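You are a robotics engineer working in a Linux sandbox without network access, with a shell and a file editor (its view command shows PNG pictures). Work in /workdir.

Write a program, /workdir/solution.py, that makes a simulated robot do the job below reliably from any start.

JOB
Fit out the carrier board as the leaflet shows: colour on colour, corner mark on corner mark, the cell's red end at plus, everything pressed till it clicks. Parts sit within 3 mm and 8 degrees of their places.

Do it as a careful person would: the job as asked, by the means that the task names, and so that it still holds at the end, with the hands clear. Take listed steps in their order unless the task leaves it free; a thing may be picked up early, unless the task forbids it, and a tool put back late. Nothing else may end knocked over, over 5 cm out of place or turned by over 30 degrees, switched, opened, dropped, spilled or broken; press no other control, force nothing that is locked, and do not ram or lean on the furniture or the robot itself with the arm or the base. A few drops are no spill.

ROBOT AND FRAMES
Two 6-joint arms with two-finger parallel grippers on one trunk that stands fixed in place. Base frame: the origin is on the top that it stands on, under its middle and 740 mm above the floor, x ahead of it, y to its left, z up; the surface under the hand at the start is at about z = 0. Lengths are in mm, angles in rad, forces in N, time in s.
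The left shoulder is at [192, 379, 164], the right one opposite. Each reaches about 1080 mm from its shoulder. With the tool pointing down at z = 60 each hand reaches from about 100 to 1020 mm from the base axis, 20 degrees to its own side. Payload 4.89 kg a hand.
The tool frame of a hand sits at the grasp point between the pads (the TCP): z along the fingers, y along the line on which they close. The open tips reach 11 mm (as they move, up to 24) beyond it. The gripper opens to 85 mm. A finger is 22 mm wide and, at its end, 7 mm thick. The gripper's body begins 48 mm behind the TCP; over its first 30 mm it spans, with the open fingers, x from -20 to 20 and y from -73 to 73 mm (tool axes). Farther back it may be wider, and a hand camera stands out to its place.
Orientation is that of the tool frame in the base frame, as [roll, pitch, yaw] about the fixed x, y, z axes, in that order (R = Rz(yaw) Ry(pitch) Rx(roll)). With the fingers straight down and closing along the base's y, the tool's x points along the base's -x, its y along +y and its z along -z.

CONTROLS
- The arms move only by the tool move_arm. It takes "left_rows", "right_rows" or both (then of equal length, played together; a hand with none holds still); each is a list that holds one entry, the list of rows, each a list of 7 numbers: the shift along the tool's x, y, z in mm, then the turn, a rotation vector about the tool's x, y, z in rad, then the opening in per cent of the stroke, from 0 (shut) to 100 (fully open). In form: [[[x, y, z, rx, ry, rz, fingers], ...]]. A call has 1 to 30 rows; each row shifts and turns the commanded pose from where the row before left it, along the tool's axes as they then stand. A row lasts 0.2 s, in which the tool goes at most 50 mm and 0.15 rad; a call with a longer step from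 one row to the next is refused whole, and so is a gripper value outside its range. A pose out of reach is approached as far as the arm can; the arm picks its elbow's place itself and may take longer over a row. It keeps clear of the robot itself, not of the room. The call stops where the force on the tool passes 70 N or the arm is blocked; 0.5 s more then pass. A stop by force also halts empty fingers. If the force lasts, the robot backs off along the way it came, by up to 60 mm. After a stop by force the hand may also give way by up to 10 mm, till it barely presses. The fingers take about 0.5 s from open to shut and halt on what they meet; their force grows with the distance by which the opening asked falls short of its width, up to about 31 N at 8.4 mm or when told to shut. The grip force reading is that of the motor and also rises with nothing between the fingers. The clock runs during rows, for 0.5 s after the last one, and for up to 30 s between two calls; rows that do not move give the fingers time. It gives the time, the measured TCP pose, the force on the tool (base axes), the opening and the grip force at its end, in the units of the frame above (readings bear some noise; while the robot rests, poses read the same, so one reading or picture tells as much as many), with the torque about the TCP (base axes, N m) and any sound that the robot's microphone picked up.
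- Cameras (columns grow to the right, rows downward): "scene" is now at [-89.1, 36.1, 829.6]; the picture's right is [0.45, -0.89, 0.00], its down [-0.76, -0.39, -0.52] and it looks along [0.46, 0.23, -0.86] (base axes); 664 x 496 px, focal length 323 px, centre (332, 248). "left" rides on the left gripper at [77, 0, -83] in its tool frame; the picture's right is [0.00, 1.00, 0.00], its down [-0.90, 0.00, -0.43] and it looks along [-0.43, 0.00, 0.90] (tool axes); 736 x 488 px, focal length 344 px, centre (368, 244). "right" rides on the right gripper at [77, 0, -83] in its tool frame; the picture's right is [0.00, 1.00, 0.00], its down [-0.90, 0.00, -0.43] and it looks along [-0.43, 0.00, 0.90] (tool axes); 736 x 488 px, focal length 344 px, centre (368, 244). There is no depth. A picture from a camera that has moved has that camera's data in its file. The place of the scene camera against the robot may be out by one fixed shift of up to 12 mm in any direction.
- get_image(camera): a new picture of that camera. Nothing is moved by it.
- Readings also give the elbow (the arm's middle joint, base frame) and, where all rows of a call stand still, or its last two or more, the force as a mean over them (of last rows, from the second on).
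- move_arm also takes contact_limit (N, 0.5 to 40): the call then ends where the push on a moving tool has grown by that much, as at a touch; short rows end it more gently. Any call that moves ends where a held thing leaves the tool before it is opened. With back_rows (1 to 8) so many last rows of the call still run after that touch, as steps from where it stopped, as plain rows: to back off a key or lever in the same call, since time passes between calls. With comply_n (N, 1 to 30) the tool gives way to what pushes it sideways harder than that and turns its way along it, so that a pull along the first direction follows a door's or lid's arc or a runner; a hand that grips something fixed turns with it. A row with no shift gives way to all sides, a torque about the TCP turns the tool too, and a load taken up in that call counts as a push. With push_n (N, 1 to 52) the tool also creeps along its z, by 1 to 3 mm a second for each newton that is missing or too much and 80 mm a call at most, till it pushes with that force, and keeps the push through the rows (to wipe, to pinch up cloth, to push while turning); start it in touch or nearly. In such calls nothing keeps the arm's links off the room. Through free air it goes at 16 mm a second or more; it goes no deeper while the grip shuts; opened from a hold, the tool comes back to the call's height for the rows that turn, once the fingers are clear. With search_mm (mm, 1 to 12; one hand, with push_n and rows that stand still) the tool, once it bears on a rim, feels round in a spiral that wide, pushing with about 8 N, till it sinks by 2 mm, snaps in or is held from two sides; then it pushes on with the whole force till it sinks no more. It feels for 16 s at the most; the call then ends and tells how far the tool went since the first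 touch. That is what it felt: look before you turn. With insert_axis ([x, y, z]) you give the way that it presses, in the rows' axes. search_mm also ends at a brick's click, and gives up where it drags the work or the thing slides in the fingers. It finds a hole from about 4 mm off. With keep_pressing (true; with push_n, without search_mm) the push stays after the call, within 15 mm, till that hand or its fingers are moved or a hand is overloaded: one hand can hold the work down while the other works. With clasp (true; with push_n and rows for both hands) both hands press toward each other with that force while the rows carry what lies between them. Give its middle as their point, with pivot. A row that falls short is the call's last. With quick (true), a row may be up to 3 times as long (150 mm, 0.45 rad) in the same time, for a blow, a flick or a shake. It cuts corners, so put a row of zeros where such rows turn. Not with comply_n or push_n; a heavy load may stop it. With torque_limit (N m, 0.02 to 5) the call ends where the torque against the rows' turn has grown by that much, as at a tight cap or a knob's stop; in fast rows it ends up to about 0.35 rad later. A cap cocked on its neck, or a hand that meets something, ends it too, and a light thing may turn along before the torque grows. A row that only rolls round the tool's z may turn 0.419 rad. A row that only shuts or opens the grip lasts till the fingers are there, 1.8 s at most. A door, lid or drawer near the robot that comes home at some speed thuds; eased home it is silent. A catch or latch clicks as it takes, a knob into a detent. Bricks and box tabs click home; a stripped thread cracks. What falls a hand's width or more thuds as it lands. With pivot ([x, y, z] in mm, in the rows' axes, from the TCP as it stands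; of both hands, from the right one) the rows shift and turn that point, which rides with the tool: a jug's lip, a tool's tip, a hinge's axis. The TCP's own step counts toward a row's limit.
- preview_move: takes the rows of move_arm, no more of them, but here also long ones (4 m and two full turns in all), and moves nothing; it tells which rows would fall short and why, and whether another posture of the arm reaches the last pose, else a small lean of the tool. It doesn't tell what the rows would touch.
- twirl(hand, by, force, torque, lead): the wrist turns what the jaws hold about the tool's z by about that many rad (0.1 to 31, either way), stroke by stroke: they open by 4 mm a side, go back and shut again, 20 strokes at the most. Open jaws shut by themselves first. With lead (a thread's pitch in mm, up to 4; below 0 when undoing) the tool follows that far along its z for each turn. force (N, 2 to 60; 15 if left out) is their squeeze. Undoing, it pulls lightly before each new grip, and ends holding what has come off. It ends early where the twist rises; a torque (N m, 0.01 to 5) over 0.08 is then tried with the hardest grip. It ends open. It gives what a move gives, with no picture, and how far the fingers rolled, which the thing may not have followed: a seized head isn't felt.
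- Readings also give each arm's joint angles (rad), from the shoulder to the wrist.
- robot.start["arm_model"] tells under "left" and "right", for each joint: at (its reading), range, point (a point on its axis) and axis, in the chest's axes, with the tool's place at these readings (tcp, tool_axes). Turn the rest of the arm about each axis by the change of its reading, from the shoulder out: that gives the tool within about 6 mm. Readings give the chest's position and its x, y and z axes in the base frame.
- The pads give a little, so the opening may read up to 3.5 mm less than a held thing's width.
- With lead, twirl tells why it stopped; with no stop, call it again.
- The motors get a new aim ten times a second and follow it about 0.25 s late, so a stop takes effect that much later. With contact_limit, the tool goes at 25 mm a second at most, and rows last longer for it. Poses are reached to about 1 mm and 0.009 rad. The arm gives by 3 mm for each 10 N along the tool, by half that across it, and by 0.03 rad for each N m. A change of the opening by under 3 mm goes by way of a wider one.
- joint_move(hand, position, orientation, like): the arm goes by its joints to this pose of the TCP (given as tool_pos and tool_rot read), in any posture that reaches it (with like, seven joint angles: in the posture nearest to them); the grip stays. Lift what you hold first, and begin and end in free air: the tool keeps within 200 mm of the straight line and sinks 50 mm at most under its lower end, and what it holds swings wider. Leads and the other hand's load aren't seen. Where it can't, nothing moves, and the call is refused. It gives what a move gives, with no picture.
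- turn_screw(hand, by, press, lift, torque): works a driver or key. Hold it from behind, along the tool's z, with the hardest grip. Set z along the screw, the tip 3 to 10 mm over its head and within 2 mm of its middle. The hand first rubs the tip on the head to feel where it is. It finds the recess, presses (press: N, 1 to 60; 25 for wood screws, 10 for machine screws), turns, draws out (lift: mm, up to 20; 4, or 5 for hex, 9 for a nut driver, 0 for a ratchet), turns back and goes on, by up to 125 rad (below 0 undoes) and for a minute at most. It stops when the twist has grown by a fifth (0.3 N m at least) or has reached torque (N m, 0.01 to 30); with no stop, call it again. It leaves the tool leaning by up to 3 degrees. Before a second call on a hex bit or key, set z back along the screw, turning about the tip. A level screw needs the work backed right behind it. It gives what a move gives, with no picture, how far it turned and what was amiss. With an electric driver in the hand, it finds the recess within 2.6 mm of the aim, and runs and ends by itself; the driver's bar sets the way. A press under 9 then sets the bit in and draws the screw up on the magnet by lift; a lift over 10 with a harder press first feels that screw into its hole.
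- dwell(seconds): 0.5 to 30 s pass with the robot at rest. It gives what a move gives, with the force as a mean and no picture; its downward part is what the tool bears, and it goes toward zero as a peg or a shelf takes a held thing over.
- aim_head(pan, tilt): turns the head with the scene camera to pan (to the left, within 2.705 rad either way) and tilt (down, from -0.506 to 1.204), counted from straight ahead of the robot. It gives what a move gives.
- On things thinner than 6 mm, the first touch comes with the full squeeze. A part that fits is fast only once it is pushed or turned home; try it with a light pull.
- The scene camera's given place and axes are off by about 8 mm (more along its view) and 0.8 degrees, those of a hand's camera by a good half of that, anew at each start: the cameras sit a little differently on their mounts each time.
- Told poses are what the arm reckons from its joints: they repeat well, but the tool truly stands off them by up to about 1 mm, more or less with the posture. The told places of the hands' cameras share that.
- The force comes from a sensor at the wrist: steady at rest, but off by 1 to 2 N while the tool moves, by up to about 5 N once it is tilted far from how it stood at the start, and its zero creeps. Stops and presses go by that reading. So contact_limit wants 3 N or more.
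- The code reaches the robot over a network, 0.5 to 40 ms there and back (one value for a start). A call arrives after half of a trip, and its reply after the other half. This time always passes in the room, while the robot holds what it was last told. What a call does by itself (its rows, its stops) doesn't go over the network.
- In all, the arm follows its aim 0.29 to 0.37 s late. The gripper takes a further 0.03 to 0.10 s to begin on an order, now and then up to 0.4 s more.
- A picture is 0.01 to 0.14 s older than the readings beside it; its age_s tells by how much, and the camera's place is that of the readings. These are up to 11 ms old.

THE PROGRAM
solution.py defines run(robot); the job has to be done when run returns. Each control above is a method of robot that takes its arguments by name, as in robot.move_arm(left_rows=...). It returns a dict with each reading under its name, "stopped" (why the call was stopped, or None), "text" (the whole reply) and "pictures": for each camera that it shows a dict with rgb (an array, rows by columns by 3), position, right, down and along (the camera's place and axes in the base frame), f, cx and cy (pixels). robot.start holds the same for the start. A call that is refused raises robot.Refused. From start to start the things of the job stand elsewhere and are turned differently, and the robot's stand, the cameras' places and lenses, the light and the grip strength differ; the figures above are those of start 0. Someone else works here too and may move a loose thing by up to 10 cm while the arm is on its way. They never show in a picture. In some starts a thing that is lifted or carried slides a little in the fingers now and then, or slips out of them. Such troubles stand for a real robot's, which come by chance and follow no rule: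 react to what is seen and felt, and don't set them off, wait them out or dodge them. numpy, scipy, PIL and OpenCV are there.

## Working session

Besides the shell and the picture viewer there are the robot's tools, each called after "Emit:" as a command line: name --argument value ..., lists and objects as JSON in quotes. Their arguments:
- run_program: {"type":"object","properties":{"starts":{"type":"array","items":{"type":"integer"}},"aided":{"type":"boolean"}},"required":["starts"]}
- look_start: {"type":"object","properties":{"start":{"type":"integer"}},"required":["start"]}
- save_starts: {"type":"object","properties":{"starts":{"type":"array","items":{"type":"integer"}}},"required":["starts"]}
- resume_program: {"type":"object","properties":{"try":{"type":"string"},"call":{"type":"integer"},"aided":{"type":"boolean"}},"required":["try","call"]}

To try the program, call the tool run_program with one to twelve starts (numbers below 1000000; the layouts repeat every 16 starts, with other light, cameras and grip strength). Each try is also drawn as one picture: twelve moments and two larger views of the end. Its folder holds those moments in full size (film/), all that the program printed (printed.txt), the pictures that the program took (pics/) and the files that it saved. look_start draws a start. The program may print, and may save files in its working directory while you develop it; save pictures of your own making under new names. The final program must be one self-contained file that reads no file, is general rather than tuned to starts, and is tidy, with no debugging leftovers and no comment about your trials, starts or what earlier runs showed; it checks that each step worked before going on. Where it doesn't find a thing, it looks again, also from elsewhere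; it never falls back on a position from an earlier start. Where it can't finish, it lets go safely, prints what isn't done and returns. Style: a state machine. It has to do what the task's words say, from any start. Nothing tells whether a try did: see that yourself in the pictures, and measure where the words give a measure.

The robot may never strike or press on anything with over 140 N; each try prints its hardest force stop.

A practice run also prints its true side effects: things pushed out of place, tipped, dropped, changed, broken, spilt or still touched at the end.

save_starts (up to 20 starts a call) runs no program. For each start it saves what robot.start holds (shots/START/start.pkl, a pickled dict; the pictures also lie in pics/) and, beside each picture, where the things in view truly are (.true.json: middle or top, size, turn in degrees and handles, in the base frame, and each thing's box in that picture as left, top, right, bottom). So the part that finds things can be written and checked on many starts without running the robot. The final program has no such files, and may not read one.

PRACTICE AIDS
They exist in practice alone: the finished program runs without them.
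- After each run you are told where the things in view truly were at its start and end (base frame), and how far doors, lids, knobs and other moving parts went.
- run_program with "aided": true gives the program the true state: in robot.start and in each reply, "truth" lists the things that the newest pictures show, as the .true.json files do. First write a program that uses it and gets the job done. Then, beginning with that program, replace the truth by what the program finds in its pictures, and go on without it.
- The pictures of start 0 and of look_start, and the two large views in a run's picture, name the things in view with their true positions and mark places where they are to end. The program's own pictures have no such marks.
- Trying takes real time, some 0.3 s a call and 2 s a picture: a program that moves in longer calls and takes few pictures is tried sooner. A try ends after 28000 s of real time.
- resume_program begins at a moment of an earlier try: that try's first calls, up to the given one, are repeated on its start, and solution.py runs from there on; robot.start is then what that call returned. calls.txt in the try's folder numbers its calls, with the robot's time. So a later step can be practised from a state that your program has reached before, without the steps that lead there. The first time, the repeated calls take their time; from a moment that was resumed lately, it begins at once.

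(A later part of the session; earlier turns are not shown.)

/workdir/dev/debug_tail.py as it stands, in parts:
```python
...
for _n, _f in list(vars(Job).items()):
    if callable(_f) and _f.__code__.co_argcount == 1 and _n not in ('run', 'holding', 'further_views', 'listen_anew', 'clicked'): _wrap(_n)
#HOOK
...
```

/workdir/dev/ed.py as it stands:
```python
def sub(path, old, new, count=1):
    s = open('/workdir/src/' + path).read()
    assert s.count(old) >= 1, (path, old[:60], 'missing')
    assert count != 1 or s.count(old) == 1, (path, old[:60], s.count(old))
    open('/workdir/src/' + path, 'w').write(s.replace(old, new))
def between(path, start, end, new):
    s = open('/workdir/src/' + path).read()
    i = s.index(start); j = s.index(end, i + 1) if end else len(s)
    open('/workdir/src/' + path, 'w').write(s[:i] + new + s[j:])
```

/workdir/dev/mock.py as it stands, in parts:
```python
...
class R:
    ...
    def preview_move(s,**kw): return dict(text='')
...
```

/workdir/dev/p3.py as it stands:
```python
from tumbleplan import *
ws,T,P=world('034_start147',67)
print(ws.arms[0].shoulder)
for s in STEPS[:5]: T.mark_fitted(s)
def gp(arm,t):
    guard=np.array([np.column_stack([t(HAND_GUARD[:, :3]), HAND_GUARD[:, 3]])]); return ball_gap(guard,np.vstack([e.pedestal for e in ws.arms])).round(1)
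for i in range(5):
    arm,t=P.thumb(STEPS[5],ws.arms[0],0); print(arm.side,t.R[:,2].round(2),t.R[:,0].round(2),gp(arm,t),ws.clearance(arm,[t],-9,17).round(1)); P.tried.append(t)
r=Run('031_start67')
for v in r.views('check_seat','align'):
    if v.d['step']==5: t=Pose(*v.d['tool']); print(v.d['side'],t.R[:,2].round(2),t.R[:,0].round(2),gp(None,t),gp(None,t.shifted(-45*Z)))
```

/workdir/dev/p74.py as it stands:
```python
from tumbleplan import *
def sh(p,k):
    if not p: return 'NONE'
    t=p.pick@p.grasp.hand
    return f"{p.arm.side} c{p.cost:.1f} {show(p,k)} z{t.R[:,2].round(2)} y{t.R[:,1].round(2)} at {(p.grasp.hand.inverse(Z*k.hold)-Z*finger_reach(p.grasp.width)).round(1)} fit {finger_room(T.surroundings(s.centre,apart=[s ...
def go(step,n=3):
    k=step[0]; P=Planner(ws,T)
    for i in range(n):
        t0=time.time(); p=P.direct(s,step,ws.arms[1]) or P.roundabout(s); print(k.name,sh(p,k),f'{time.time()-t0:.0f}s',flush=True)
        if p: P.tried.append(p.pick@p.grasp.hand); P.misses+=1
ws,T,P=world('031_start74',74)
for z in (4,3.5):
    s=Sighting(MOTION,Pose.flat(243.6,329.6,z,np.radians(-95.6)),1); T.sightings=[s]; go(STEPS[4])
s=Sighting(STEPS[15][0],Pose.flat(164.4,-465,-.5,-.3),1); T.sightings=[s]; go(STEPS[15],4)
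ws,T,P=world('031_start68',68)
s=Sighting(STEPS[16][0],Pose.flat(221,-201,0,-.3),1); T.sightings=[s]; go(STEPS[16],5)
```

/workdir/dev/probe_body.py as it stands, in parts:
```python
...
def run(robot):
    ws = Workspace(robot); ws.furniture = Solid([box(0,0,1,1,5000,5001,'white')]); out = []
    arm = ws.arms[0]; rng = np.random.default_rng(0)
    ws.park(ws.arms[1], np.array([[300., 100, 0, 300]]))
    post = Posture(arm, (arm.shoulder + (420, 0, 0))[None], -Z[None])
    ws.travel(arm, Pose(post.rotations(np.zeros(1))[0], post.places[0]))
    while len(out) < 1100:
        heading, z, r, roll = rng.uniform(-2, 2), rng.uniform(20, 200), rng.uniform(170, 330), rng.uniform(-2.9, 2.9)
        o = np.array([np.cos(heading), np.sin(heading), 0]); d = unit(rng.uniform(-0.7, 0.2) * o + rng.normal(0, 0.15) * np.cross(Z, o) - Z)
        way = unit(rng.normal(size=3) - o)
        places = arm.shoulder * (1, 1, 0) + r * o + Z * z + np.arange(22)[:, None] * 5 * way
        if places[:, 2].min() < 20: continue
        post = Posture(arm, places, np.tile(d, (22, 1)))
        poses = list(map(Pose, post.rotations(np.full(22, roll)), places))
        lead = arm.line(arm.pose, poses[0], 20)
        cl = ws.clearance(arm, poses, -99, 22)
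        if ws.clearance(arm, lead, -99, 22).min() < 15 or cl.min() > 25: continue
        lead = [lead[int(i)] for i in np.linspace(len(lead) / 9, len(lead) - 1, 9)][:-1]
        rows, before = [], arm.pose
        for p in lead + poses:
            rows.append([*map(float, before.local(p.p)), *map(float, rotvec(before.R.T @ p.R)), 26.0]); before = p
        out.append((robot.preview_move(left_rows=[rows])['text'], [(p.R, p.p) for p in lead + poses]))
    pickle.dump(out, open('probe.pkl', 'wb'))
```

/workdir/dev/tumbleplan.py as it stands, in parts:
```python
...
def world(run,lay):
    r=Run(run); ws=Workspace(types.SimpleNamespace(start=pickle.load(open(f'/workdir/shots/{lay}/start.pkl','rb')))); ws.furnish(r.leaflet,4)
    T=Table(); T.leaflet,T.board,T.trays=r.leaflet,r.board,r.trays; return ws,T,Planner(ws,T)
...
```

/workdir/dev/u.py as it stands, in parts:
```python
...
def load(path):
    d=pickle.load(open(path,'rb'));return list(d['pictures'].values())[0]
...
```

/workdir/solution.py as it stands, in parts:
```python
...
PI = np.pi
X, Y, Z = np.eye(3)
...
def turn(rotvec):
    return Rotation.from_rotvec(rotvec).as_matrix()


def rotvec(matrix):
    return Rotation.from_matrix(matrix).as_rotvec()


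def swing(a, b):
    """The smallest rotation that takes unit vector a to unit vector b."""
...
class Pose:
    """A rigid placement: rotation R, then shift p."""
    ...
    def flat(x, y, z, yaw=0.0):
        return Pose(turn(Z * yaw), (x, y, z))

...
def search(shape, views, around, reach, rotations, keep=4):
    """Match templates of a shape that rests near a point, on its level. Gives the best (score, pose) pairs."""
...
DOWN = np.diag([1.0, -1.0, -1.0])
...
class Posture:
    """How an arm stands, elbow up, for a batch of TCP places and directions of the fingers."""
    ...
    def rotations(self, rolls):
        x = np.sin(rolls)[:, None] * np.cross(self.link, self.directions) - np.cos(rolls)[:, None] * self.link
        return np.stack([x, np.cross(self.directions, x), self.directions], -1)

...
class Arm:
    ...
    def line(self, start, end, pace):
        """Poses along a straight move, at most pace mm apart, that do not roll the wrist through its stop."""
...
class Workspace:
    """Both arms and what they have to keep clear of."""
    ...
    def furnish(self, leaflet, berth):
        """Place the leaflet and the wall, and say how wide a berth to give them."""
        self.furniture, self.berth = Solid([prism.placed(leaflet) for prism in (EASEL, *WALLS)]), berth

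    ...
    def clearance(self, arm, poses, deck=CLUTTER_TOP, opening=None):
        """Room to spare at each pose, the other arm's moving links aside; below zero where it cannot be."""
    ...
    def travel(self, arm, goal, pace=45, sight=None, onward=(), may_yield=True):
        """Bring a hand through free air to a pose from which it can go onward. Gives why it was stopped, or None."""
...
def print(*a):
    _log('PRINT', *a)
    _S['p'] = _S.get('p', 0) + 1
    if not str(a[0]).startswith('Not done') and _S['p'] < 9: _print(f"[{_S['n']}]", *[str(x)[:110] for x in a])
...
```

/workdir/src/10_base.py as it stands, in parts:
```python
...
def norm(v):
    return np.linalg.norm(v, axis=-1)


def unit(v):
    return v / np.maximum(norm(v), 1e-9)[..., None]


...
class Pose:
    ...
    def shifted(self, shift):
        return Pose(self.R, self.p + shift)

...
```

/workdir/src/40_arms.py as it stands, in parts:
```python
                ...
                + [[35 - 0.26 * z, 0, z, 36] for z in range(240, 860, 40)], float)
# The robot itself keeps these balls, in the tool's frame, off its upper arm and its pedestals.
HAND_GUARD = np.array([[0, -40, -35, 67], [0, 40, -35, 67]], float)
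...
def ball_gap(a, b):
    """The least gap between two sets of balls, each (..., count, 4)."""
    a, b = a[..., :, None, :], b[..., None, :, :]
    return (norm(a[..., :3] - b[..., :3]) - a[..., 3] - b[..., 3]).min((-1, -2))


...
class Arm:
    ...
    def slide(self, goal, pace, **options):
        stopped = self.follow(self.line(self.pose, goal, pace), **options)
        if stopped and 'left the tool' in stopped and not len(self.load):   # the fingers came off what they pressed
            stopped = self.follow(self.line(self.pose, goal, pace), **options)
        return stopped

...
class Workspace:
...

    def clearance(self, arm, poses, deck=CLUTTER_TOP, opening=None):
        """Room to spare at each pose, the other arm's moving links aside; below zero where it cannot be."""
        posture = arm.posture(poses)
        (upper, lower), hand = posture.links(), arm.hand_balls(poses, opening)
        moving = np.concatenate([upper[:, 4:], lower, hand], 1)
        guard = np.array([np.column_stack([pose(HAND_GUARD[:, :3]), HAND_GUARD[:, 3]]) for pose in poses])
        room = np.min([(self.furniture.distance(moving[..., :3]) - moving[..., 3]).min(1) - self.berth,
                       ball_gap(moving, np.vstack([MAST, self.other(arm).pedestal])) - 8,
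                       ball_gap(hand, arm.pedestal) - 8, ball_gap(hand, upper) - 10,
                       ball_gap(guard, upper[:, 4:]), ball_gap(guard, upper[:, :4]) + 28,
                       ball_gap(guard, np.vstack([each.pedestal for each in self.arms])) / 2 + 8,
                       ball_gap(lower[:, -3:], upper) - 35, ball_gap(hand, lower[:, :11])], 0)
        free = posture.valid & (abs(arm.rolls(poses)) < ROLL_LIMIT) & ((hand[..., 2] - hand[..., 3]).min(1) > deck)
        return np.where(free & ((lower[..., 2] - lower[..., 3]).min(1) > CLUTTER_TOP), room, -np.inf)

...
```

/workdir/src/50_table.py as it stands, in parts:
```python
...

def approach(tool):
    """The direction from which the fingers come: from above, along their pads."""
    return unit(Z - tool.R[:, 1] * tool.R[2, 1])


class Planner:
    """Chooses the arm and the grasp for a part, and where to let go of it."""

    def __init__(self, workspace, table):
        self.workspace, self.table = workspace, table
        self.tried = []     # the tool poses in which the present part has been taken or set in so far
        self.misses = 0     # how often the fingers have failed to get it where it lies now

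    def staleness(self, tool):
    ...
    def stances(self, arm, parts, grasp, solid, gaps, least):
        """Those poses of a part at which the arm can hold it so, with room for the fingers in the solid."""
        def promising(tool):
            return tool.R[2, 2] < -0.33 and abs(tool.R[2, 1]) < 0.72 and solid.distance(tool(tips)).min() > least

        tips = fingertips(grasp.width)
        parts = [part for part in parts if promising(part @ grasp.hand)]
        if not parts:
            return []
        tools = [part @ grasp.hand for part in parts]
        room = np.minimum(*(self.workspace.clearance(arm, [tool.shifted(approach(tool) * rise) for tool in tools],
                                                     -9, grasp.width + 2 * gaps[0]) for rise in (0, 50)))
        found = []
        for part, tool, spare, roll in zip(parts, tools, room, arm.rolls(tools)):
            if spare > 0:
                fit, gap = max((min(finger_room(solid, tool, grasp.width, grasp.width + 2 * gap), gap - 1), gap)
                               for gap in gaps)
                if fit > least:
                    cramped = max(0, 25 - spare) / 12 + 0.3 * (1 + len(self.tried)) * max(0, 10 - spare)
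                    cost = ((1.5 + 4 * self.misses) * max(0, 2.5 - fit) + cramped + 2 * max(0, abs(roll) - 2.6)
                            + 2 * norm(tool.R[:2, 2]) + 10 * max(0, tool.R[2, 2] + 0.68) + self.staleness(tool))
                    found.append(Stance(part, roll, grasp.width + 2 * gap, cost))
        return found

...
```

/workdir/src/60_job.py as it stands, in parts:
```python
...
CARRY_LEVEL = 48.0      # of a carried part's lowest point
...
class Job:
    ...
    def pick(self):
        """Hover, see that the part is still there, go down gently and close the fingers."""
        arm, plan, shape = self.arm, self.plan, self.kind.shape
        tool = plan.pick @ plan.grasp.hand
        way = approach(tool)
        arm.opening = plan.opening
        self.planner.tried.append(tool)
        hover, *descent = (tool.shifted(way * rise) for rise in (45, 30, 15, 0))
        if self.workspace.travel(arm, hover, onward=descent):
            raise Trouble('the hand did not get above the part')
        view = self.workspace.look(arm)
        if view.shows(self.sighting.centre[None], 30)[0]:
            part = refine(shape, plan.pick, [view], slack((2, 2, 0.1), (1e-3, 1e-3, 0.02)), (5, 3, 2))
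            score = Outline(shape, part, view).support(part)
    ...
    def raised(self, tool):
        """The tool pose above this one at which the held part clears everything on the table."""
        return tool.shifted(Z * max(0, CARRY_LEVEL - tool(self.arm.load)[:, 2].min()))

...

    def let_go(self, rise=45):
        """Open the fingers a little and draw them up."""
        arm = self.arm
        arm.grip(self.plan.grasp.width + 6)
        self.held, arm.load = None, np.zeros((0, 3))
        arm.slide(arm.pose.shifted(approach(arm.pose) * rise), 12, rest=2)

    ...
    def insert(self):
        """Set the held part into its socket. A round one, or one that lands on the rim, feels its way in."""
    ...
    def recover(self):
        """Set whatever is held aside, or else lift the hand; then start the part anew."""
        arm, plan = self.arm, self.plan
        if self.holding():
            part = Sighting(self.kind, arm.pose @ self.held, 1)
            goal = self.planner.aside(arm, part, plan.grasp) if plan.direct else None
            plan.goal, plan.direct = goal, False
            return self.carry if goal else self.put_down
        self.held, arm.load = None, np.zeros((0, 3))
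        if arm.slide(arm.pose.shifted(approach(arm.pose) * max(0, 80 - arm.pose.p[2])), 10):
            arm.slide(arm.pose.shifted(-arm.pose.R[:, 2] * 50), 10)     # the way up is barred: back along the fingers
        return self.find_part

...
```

```bash
cd /workdir; cat > dev/probe_ped.py <<'EOF'


def run(robot):
    import re, pickle
    ws = Workspace(robot); ws.furnish(Pose.flat(650, -13, 0, -PI / 2), 4); L, R = ws.arms
    rng = np.random.default_rng(0); out = []
    def probe(arm, ped, n, tag):
        k = 0
        while k < n:
            az = rng.uniform(-0.7, 0.3) if arm is ped else rng.uniform(-0.4, 0.9)
            d = np.array([np.cos(az), np.sin(az), 0])
            lean = rng.uniform(0.7, 1.1) if arm is ped else rng.uniform(0, 0.9)
            side = rng.uniform(-0.5, 0.5)
            zdir = -Z * np.cos(lean) - turn(Z * side) @ d * np.sin(lean)
            rot = swing(-Z, zdir) @ turn(Z * rng.uniform(-PI, PI)) @ DOWN
            z = rng.uniform(25, 90); base = ped.shoulder * (1, 1, 0) + Z * z
            a, b = Pose(rot, base + d * 260), Pose(rot, base + d * 60)
            if ws.clearance(arm, [a], -30)[0] < 5: continue
            path = arm.line(arm.pose, a, 60); path = path[::-1][::len(path) // 20 + 1][::-1]
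            rows, before = [], arm.pose
            for pose in path + [b]:
                step = before.inverse @ pose; rows.append([*map(float, step.p), *map(float, rotvec(step.R)), 25.0]); before = pose
            t = robot.preview_move(**{arm.side + '_rows': [rows]})['text']
            m = re.search(r'\(row (\d+): ([^;]*); short by ([\d.]+)', t); k += 1
            if m and int(m.group(1)) == len(rows): out.append((tag, arm.side, rot, b.p + d * float(m.group(3)), m.group(2), (R.pose.R, R.pose.p)))
    R.opening = L.opening = 22
    def put(arm, p):
        p = np.array([p], float); ws.travel(arm, Pose(Posture(arm, p, -Z[None]).rotations(np.zeros(1))[0], p[0]))
    put(R, (400, -470, 150)); probe(R, R, 110, 'own')
    put(R, (-330, -600, 250)); put(L, (350, -100, 200)); probe(L, R, 110, 'other')
    pickle.dump(out, open('probe.pkl', 'wb')); print(len(out))
EOF
cat src/[0-9]*.py dev/probe_ped.py > solution.py
```

```text
(no output)
```

Emit:
run_program --starts '[74]' --aided true

```text
start 74: the program crashed; ended at 3 s after 112 calls; force stops 0; side effects: none; picture: runs/035_start74/film.png
truly, at the start (base frame, mm): green carrier board middle [377.0, -124.0, 18.0], turned -180.0 degrees; teal radio module middle [228.0, 27.0, 7.0], turned -74.0 degrees; black processor module middle [472.0, 310.0, 11.0], turned -170.0 degrees; blue display module middle [387.0, 20.0, 7.0], turned -22.0 degrees; purple motion sensor module middle [244.0, 329.0, 10.0], turned -95.0 degrees; red pulse sensor module middle [154.0, 171.0, 6.0], turned 122.0 degrees; white charging module middle [232.0, 90.0, 7.0], turned -22.0 degrees; yellow clock module middle [626.0, 251.0, 7.0], turned -102.0 degrees; orange vibration module middle [427.0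, 178.0, 11.0], turned 29.0 degrees; grey buzzer module middle [294.0, 208.0, 14.0], turned 7.0 degrees; green terminal block middle [534.0, -280.0, 10.0], turned 87.0 degrees; green terminal block middle [390.0, -281.0, 14.0], turned 155.0 degrees; knurled silver knob middle [214.0, -298.0, 8.0], turned -176.0 degrees; knurled silver knob middle [270.0, -379.0, 12.0], turned 175.0 degrees; blue button cap middle [498.0, -358.0, 9.0], turned -114.0 degrees; blue lithium cell middle [601.0, -340.0, 7.0], turned 7.0 degrees
truly, at the end (base frame, mm): green carrier board middle [377.0, -124.0, 18.0], turned -180.0 degrees; teal radio module middle [228.0, 27.0, 7.0], turned -74.0 degrees; black processor module middle [472.0, 310.0, 11.0], turned -170.0 degrees; blue display module middle [387.0, 20.0, 7.0], turned -22.0 degrees; purple motion sensor module middle [244.0, 329.0, 10.0], turned -95.0 degrees; red pulse sensor module middle [154.0, 171.0, 6.0], turned 122.0 degrees; white charging module middle [232.0, 90.0, 7.0], turned -22.0 degrees; yellow clock module middle [626.0, 251.0, 7.0], turned -102.0 degrees; orange vibration module middle [427.0, 178.0, 11.0], turned 29.0 degrees; grey buzzer module middle [294.0, 208.0, 14.0], turned 7.0 degrees; green terminal block middle [534.0, -280.0, 10.0], turned 87.0 degrees; green terminal block middle [390.0, -281.0, 14.0], turned 155.0 degrees; red button cap middle [290.0, -498.0, 5.0], turned -148.0 degrees; blue button cap middle [498.0, -358.0, 9.0], turned -114.0 degrees; green button cap middle [365.0, -403.0, 9.0], turned 180.0 degrees; blue lithium cell middle [601.0, -340.0, 7.0], turned 7.0 degrees
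Traceback (most recent call last):
  File "solution.py", line 2170, in run
    put(R, (-330, -600, 250)); put(L, (350, -100, 200)); probe(L, R, 110, 'other')
    ~~~^^^^^^^^^^^^^^^^^^^^^^
  File "solution.py", line 2168, in put
    p = np.array([p], float); ws.travel(arm, Pose(Posture(arm, p, -Z[None]).rotations(np.zeros(1))[0], p[0]))
                              ~~~~~~~~~^^^^^^^^^^^^^^^^^^^^^^^^^^^^^^^^^^^^^^^^^^^^^^^^^^^^^^^^^^^^^^^^^^^^^^
  File "solution.py", line 1027, in travel
    raise Trouble(f'the {arm.side} arm finds no clear way')
<run_path>.Trouble: the right arm finds no clear way
```

```bash
cd /workdir; sed -i 's/(-330, -600, 250)/(-300, -690, 250)/' dev/probe_ped.py; cat src/[0-9]*.py dev/probe_ped.py > solution.py
```

```text
(no output)
```

Emit:
run_program --starts '[74]' --aided true

```text
start 74: the program ran to its end; ended at 15 s after 227 calls; force stops 0; side effects: none; picture: runs/036_start74/film.png
truly, at the start (base frame, mm): green carrier board middle [377.0, -124.0, 18.0], turned -180.0 degrees; teal radio module middle [228.0, 27.0, 7.0], turned -74.0 degrees; black processor module middle [472.0, 310.0, 11.0], turned -170.0 degrees; blue display module middle [387.0, 20.0, 7.0], turned -22.0 degrees; purple motion sensor module middle [244.0, 329.0, 10.0], turned -95.0 degrees; red pulse sensor module middle [154.0, 171.0, 6.0], turned 122.0 degrees; white charging module middle [232.0, 90.0, 7.0], turned -22.0 degrees; yellow clock module middle [626.0, 251.0, 7.0], turned -102.0 degrees; orange vibration module middle [427.0, 178.0, 11.0], turned 29.0 degrees; grey buzzer module middle [294.0, 208.0, 14.0], turned 7.0 degrees; green terminal block middle [534.0, -280.0, 10.0], turned 87.0 degrees;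 green terminal block middle [390.0, -281.0, 14.0], turned 155.0 degrees; knurled silver knob middle [214.0, -298.0, 8.0], turned -176.0 degrees; knurled silver knob middle [270.0, -379.0, 12.0], turned 175.0 degrees; blue button cap middle [498.0, -358.0, 9.0], turned -114.0 degrees; blue lithium cell middle [601.0, -340.0, 7.0], turned 7.0 degrees
truly, at the end (base frame, mm): green carrier board middle [377.0, -124.0, 18.0], turned -180.0 degrees; teal radio module middle [228.0, 27.0, 7.0], turned -74.0 degrees; black processor module middle [472.0, 310.0, 11.0], turned -170.0 degrees; blue display module middle [387.0, 20.0, 7.0], turned -22.0 degrees; purple motion sensor module middle [244.0, 329.0, 10.0], turned -95.0 degrees; red pulse sensor module middle [154.0, 171.0, 6.0], turned 122.0 degrees; white charging module middle [232.0, 90.0, 7.0], turned -22.0 degrees; yellow clock module middle [626.0, 251.0, 7.0], turned -102.0 degrees; orange vibration module middle [427.0, 178.0, 11.0], turned 29.0 degrees; grey buzzer module middle [294.0, 208.0, 14.0], turned 7.0 degrees; green terminal block middle [534.0, -280.0, 10.0], turned 87.0 degrees; green terminal block middle [390.0, -281.0, 14.0], turned 155.0 degrees; knurled silver knob middle [214.0, -298.0, 8.0], turned -176.0 degrees; knurled silver knob middle [270.0, -379.0, 12.0], turned 175.0 degrees; yellow button cap middle [164.0, -464.0, 5.0], turned 135.0 degrees; blue lithium cell middle [601.0, -340.0, 7.0], turned 7.0 degrees
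220
```

```bash
cd /workdir/dev; cat > fitped.py <<'EOF'
from tumbleplan import *
np.set_printoptions(precision=1,suppress=True,linewidth=200)
ws,T,P=world('031_start74',74); L,R=ws.arms
D=pickle.load(open('/workdir/runs/036_start74/probe.pkl','rb'))
import collections; print(collections.Counter((d[0],d[4]) for d in D))
def gp(t):
    guard=np.array([np.column_stack([t(HAND_GUARD[:, :3]), HAND_GUARD[:, 3]])]); return float(ball_gap(guard,R.pedestal)[0])
for tag in ('own','other'):
    ps=[Pose(d[2],d[3]) for d in D if d[0]==tag and 'body' in d[4]]
    g=np.array([gp(p) for p in ps]); r=np.array([norm((p.p-R.shoulder)[:2]) for p in ps]); z=np.array([p.p[2] for p in ps])
    print(tag,len(ps),'gp',np.percentile(g,[0,10,25,50,75,90,100]),'r',np.percentile(r,[0,10,50,90,100]))
    ps=[p for p,zz in zip(ps,z) if zz<55]
    Rs=np.array([p.R for p in ps]); Ps=np.array([p.p for p in ps])-R.shoulder*(1,1,0)
    def res(v):
        c=np.array([[v[0],s*v[1],v[2]] for s in (-1,1)]); w=np.einsum('nij,kj->nki',Rs,c)+Ps[:,None]
        return norm(w[...,:2]).min(1)-v[3]
    f=least_squares(res,[0,40,-35,149],loss='cauchy',f_scale=2); print(f.x,np.percentile(res(f.x),[0,10,25,50,75,90,100]))
    for p in ps[:14]:
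        d=unit((R.shoulder-p.p)*(1,1,0)); print('  ',(d@p.R*100).round(),round(norm((p.p-R.shoulder)[:2])),round(p.p[2]),round(gp(p)))
EOF
python fitped.py
```

```text
Counter({('own', "the arm would meet the robot's body"): 110, ('other', "the arm would meet the robot's body"): 75, ('other', 'the arm would meet the other arm'): 34, ('other', 'joint 6 at its end (1 is at the shoulder)'): 1})
own 110 gp [-37.2 -19.6 -16.1  -6.8  -0.3   6.7  16.5] r [101.  123.  129.5 135.  137. ]
[  0.9   5.9   6.1 123.8] [-15.5  -7.   -4.9  -0.2   1.6   3.7   5.2]
   [-39.  32.  86.] 125 52 -3
   [68. 11. 72.] 130 48 9
   [-45.  51.  73.] 136 50 -6
   [68. 30. 66.] 128 47 -1
   [-37.  57.  74.] 121 28 -22
   [-60. -47.  64.] 134 44 -10
   [-60.  48.  64.] 130 32 -13
   [68. 14. 71.] 133 55 11
   [ 11. -61.  78.] 132 52 -14
   [ 73. -11.  68.] 129 42 5
   [ 25. -55.  80.] 135 29 -1
   [-43. -59.  68.] 133 42 -8
   [30. 46. 84.] 130 44 -7
   [-51. -41.  76.] 135 44 4
other 75 gp [-52.  -42.2 -34.3 -26.1 -16.7  -8.4   2.6] r [105.  118.4 126.  133.  149. ]
[ -2.3  16.8   4.1 115.1] [-18.3  -9.4  -5.2   0.1   3.1  10.   17.5]
   [ 46. -67.  59.] 128 42 -22
   [ 4. 78. 62.] 121 49 -37
   [47. 88.  6.] 143 51 -36
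   [-53.  85.   6.] 146 33 -32
   [-18.  93.  33.] 130 52 -43
   [ 76. -54.  36.] 121 29 -33
   [ -3. -75.  66.] 125 33 -26
   [-62.  44.  65.] 125 51 -9
   [-29. -73.  62.] 135 42 -20
   [-48. -87.   7.] 148 38 -30
   [13. 99.  1.] 149 43 -37
   [ 60. -39.  69.] 124 37 -9
   [-77.  44.  46.] 116 28 -28
   [-72. -16.  67.] 125 50 1
```

```bash
cd /workdir/dev; cat > fitped2.py <<'EOF'
from tumbleplan import *
np.set_printoptions(precision=1,suppress=True,linewidth=200)
ws,T,P=world('031_start74',74); L,R=ws.arms
D=[d for d in pickle.load(open('/workdir/runs/036_start74/probe.pkl','rb')) if 'body' in d[4]]
Rs=np.array([d[2] for d in D]); Ps=np.array([d[3] for d in D])-R.shoulder*(1,1,0); own=np.array([d[0]=='own' for d in D])
az=np.arctan2(Ps[:,1],Ps[:,0])
def res(v):
    c=np.array([[0,s*v[0],v[1]] for s in (-1,1)]); w=np.einsum('nij,kj->nki',Rs,c)+Ps[:,None]
    return norm(w-(v[4],v[5],v[2])).min(1)-v[3]
for x0 in ([20,0,55,120,0,0],[40,0,30,110,0,0],[5,-20,70,140,0,0]):
    f=least_squares(res,x0,loss='cauchy',f_scale=2); r=res(f.x); print(f.x,np.percentile(r[own],[0,10,25,50,75,90,100]),np.percentile(r[~own],[0,10,25,50,75,90,100]))
import matplotlib
EOF
python fitped2.py 2>&1 | tail -5; cat >> fitped2.py <<'EOF'
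EOF
python - <<'EOF'
import pickle,numpy as np,cv2
D=[d for d in pickle.load(open('/workdir/runs/036_start74/probe.pkl','rb')) if 'body' in d[4]]
P=np.array([d[3] for d in D])-(60,-420,0); R=np.array([d[2] for d in D]); r=np.hypot(*P[:,:2].T); az=np.arctan2(P[:,1],P[:,0])
d=-P*(1,1,0)/r[:,None]; loc=np.einsum('ni,nij->nj',d,R)
im=np.full((400,1600,3),255,np.uint8)
for k,(x,lo,hi) in enumerate([(az,-.8,1),(P[:,2],20,95),(abs(loc[:,1]),0,1),(loc[:,2],0,1)]):
    for xi,ri,dd in zip(x,r,D): cv2.circle(im,(int(k*400+10+380*(xi-lo)/(hi-lo)),int(390-(ri-100)*7)),3,(0,0,255) if dd[0]=='own' else (255,0,0),-1)
    cv2.line(im,(k*400,0),(k*400,400),(0,0,0))
for v in range(100,156,10): cv2.putText(im,str(v),(0,int(390-(v-100)*7)),0,.4,(0,0,0))
cv2.imwrite('/workdir/pics/a.png',im)
EOF
```

```text
[  6.9   3.4  57.8 106.   20.9   0.2] [-25.4  -5.5  -2.3   0.2   1.9   3.5   5.8] [-18.3  -9.6  -6.6  -0.8   2.2   6.5  23.7]
Traceback (most recent call last):
  File "/workdir/dev/fitped2.py", line 12, in <module>
    import matplotlib
ModuleNotFoundError: No module named 'matplotlib'
```

View /workdir/pics/a.png

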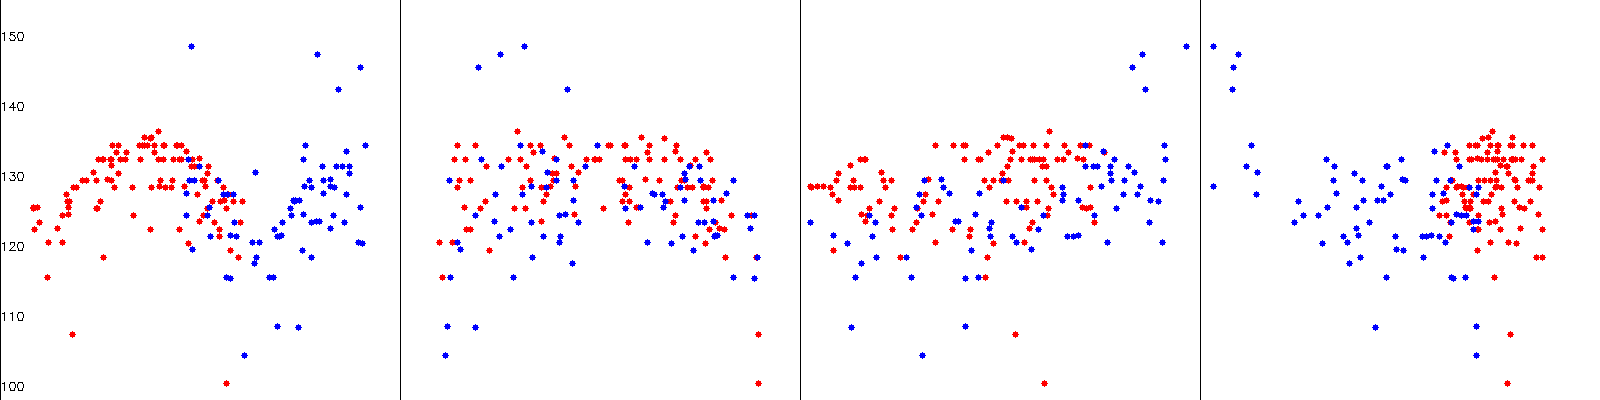

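```bash
cd /workdir; cat > /tmp/e.py <<'EOF'
import sys; sys.path.insert(0,'dev')
from ed import sub, between
S,A,T,J='20_shapes.py','40_arms.py','50_table.py','60_job.py'
between(A,"# The robot itself keeps these balls","DOWN = ","""# Balls in the tool's frame that the robot itself keeps off its upper arm (the first two) and its pedestals (the last).
HAND_GUARD = np.array([[0, -40, -35, 67], [0, 40, -35, 67], [0, 0, 0, 44]], float)
""")
sub(A,"""                       ball_gap(guard, upper[:, 4:]), ball_gap(guard, upper[:, :4]) + 28,
                       ball_gap(guard, np.vstack([each.pedestal for each in self.arms])) / 2 + 8,
""","""                       ball_gap(guard[:, :2], upper[:, 4:]), ball_gap(guard[:, :2], upper[:, :4]) + 28,
                       ball_gap(guard[:, 2:], np.vstack([each.pedestal for each in self.arms])),
""")
EOF
python /tmp/e.py; cd dev; sed -i 's/HAND_GUARD\[:, /HAND_GUARD[2:, /g' p3.py; python p3.py | head -6; sed -i 's/go(STEPS\[15\],4)/go(STEPS[15],7)/; s/; P.misses+=1//' p74.py; python p74.py | grep yellow
```

```text
[ 60. 420. 164.]
right [-0.22  0.3  -0.93] [-0.55  0.75  0.37] [38.9] [13.6]
right [-0.22  0.3  -0.93] [ 0.55 -0.75 -0.37] [38.9] [13.6]
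right [-0.22  0.3  -0.93] [-0.55  0.75  0.37] [38.9] [13.6]
right [-0.22  0.3  -0.93] [ 0.55 -0.75 -0.37] [38.9] [13.6]
right [-0.22  0.3  -0.93] [-0.55  0.75  0.37] [38.9] [13.6]
yellow cap right c12.4 0(w14 a45 b4.9) z[-0.68  0.21 -0.71] y[0.3  0.96 0.  ] at [-6.4  0.  -2. ] fit 1.8 spare [2. 0.] 3s
yellow cap right c17.4 0(w14 a45 b4.9) z[-0.68  0.21 -0.71] y[-0.3  -0.96  0.  ] at [ 6.4  0.  -2. ] fit 1.8 spare [2. 0.] 2s
yellow cap right c20.6 5(w14 a60 b4.4) z[-0.4   0.77 -0.5 ] y[0.88 0.47 0.  ] at [-8.  0. -2.] fit 2.9 spare [3. 1.] 2s
yellow cap right c23.7 5(w14 a60 b4.4) z[-0.83  0.26 -0.5 ] y[0.3  0.96 0.  ] at [-8.  0. -2.] fit 2.9 spare [6. 4.] 2s
yellow cap right c28.7 5(w14 a60 b4.4) z[-0.87  0.03 -0.5 ] y[0.04 1.   0.  ] at [-8.  0. -2.] fit 2.9 spare [5. 3.] 3s
yellow cap right c32.9 5(w14 a60 b4.4) z[-0.59  0.64 -0.5 ] y[0.73 0.68 0.  ] at [-8.  0. -2.] fit 2.9 spare [5. 3.] 2s
yellow cap right c36.9 5(w14 a60 b4.4) z[-0.73  0.46 -0.5 ] y[0.53 0.85 0.  ] at [-6.4  0.  -2. ] fit 1.5 spare [6. 5.] 2s
```

```bash
cd /workdir; grep -n "approach(" src/*.py | cut -c1-170; cat > /tmp/e.py <<'EOF'
import sys; sys.path.insert(0,'dev')
from ed import sub, between
S,A,T,J='20_shapes.py','40_arms.py','50_table.py','60_job.py'
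sub(A,"[0, 0, 0, 44]], float)","[0, 0, 0, 41]], float)")
between(T,"def approach(tool):","class Planner:","")
sub(A,"""    def clearance(self, arm, poses,""",'''    def upward(self, tool):
        """The way out of the clutter, per mm of rise: straight up, but close to a pedestal back along the fingers."""
        cramped = min(norm((tool.p - arm.shoulder)[:2]) for arm in self.arms) < 145
        way = Z - cramped * tool.R[:, 2]
        return way / way[2]

    def approach(self, tool):
        """The direction from which the fingers come: from above, along their pads."""
        way, closing = self.upward(tool), tool.R[:, 1]
        return unit(way - closing * (way @ closing))

    def clearance(self, arm, poses,''')
between(T,"        room = np.minimum(*(self.workspace.clearance(arm, [tool.shifted(approach","        found = []\n        for part, tool, spare","""        hovers = [tool.shifted(self.workspace.approach(tool) * 50) for tool in tools]
        room = np.minimum(*(self.workspace.clearance(arm, poses, -9, grasp.width + 2 * gaps[0])
                            for poses in (tools, hovers)))
""")
sub(J,"        way = approach(tool)\n","        way = self.workspace.approach(tool)\n")
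sub(J,"return tool.shifted(Z * max(0, CARRY_LEVEL","return tool.shifted(self.workspace.upward(tool) * max(0, CARRY_LEVEL")
sub(J,"arm.slide(arm.pose.shifted(approach(arm.pose) * rise), 12, rest=2)","arm.slide(arm.pose.shifted(self.workspace.approach(arm.pose) * 45), 12, rest=2)")
sub(J,"def let_go(self, rise=45):","def let_go(self):")
sub(J,"if arm.slide(arm.pose.shifted(approach(arm.pose) * max","if arm.slide(arm.pose.shifted(self.workspace.approach(arm.pose) * max")
EOF
python /tmp/e.py; grep -n "let_go(" src/*.py; cd dev; python p74.py | grep yellow; cd ..; sed -i "s/'listen_anew', 'clicked')/'listen_anew', 'clicked', 'let_go')/" dev/debug_tail.py; ./build.sh; dev/step.sh 034 141 4 170 | grep "=choose\|PRINT\|=pick\|STOP\|=insp"; dev/step.sh 034 141 5 170 | grep "=choose\|PRINT\|=pick\|STOP\|=insp"; grep -B8 "PRINT pick" runs/034_start142/log.txt | cut -c1-170
```

```text
src/50_table.py:377:def approach(tool):
src/50_table.py:409:        room = np.minimum(*(self.workspace.clearance(arm, [tool.shifted(approach(tool) * rise) for tool in tools],
src/60_job.py:303:        way = approach(tool)
src/60_job.py:377:        arm.slide(arm.pose.shifted(approach(arm.pose) * rise), 12, rest=2)
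src/60_job.py:529:        if arm.slide(arm.pose.shifted(approach(arm.pose) * max(0, 80 - arm.pose.p[2])), 10):
src/60_job.py:363:        self.let_go()
src/60_job.py:372:    def let_go(self):
src/60_job.py:388:        self.let_go()
src/60_job.py:456:        self.let_go()
yellow cap right c10.9 0(w14 a45 b4.9) z[-0.68  0.21 -0.71] y[0.3  0.96 0.  ] at [-6.4  0.  -2. ] fit 1.8 spare [5. 3.] 2s
yellow cap right c14.7 0(w14 a45 b4.9) z[-0.68  0.21 -0.71] y[-0.3  -0.96  0.  ] at [ 6.4  0.  -2. ] fit 1.8 spare [5. 3.] 2s
yellow cap right c16.8 5(w14 a60 b4.4) z[-0.4   0.77 -0.5 ] y[0.88 0.47 0.  ] at [-8.  0. -2.] fit 2.9 spare [6. 4.] 2s
yellow cap right c18.7 5(w14 a60 b4.4) z[-0.83  0.26 -0.5 ] y[0.3  0.96 0.  ] at [-8.  0. -2.] fit 2.9 spare [9. 7.] 2s
yellow cap right c22.6 5(w14 a60 b4.4) z[-0.87  0.03 -0.5 ] y[0.04 1.   0.  ] at [-8.  0. -2.] fit 2.9 spare [8. 6.] 2s
yellow cap right c25.6 5(w14 a60 b4.4) z[-0.59  0.64 -0.5 ] y[0.73 0.68 0.  ] at [-8.  0. -2.] fit 2.9 spare [8. 6.] 2s
yellow cap right c28.6 5(w14 a60 b4.4) z[-0.73  0.46 -0.5 ] y[0.53 0.85 0.  ] at [-6.4  0.  -2. ] fit 1.5 spare [9. 8.] 2s
2237 solution.py
 =inspect motion sensor:0.75<[354.5 258.8 3.8] y141.8 t0.0> ERR [-0.5 0.8 -0.2] yaw -0.2 tt 0
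 =choose_grasp left direct cost 1.2 w22 open 30 lean 0 [ 0. 0. -5.] <[70. 52. 0.4] y0.0 t0.0>
 =pick score=0.83 short=-0.20 within=6.00 <[354.5 258.8 3.8] y141.9 t0.0> ERR [-0.5 0.8 -0.2] yaw -0.1 tt 0
 193 l n6 [245.8 21.1 53. ] F [ 0.7 -1. 0.6] w22.0/17.0 g20 cl4 STOP 6: touch
 =inspect buzzer:0.70<[528.4 217.8 -0.4] y-126.4 t0.0> ERR [-0.6 0.8 -0.4] yaw -0.4 tt 0
 =choose_grasp left direct cost 4.5 w22 open 30 lean 0 [ 0. 0. -5.] <[116. -6. 0.4] y0.0 t0.0>
 215 l n9 [528.6 217.3 35.5] F [ 0.3 -0.9 1. ] w30.0/30.0 g0 cl5 STOP 8: touch
 =pick score=0.71 short=7.13 within=7.57 <[528.7 217.7 -0.4] y-126.0 t0.0> ERR [-0.3 0.7 -0.4] yaw -0.0 tt 0
PRINT pick: the fingers did not get down beside the part
 =inspect buzzer:0.76<[528.4 217.7 -0.2] y-126.5 t0.0> ERR [-0.6 0.7 -0.2] yaw -0.5 tt 0
 =choose_grasp left direct cost 8.3 w22 open 30 lean 12 [-0. -0. -1.8] <[116. -6. 0.4] y0.0 t0.0>
 228 l n9 [524.6 220.7 37.1] F [ 1.4 -0.9 0.6] w30.0/30.0 g0 cl5 STOP 9: touch
 229 l n5 [524.5 220.8 37.1] F [ 0.5 -0.9 0.9] w30.0/30.0 g0 cl4 STOP 3: touch
 =pick score=0.88 short=5.91 within=0 <[528.5 217.8 -0.3] y-126.2 t0.0> ERR [-0.5 0.8 -0.3] yaw -0.2 tt 0
PRINT pick: the fingers did not get down beside the part
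 =inspect buzzer:0.74<[528.6 217.9 -0.4] y-125.9 t0.0> ERR [-0.4 0.9 -0.4] yaw 0.1 tt 0
 =choose_grasp left direct cost 11.8 w22 open 30 lean -12 [ 0. 0. -1.8] <[116. -6. 0.4] y0.0 t0.0>
 241 l n9 [524.8 219.9 34.7] F [ 0.5 -0.4 -0.6] w30.0/30.0 g0 cl5 STOP 9: touch
 =pick score=0.67 short=2.15 within=2.06 <[528.7 217.4 -0.4] y-126.2 t0.0> ERR [-0.3 0.4 -0.4] yaw -0.2 tt 0
   379 picture left
   381 l n20 [ 164.6 -266.9   76. ] F [-0.9  1.8  1.7] w50.0/50.0 g0 
   382 picture left
 =inspect terminal block:0.58<[ 107.4 -311.     0.1] y6.1 t3.9> ERR [-0.1 -0.5 -0.5] yaw 0.1 tt 0  near ['green cap:0.87', 'yellow cap:0.72'] cpu 2.4
choose_grasp [terminal block] t=699.6
 =choose_grasp right ROUND cost 10.5 w21 open 29 lean 45 [0. 0. 4.] <[ 329.2 -228.1    4.5] y150.0 t0.0> cpu 13.3
pick [terminal block] t=699.6
 =pick cpu 3.7
PRINT pick: the right arm finds no clear way
```

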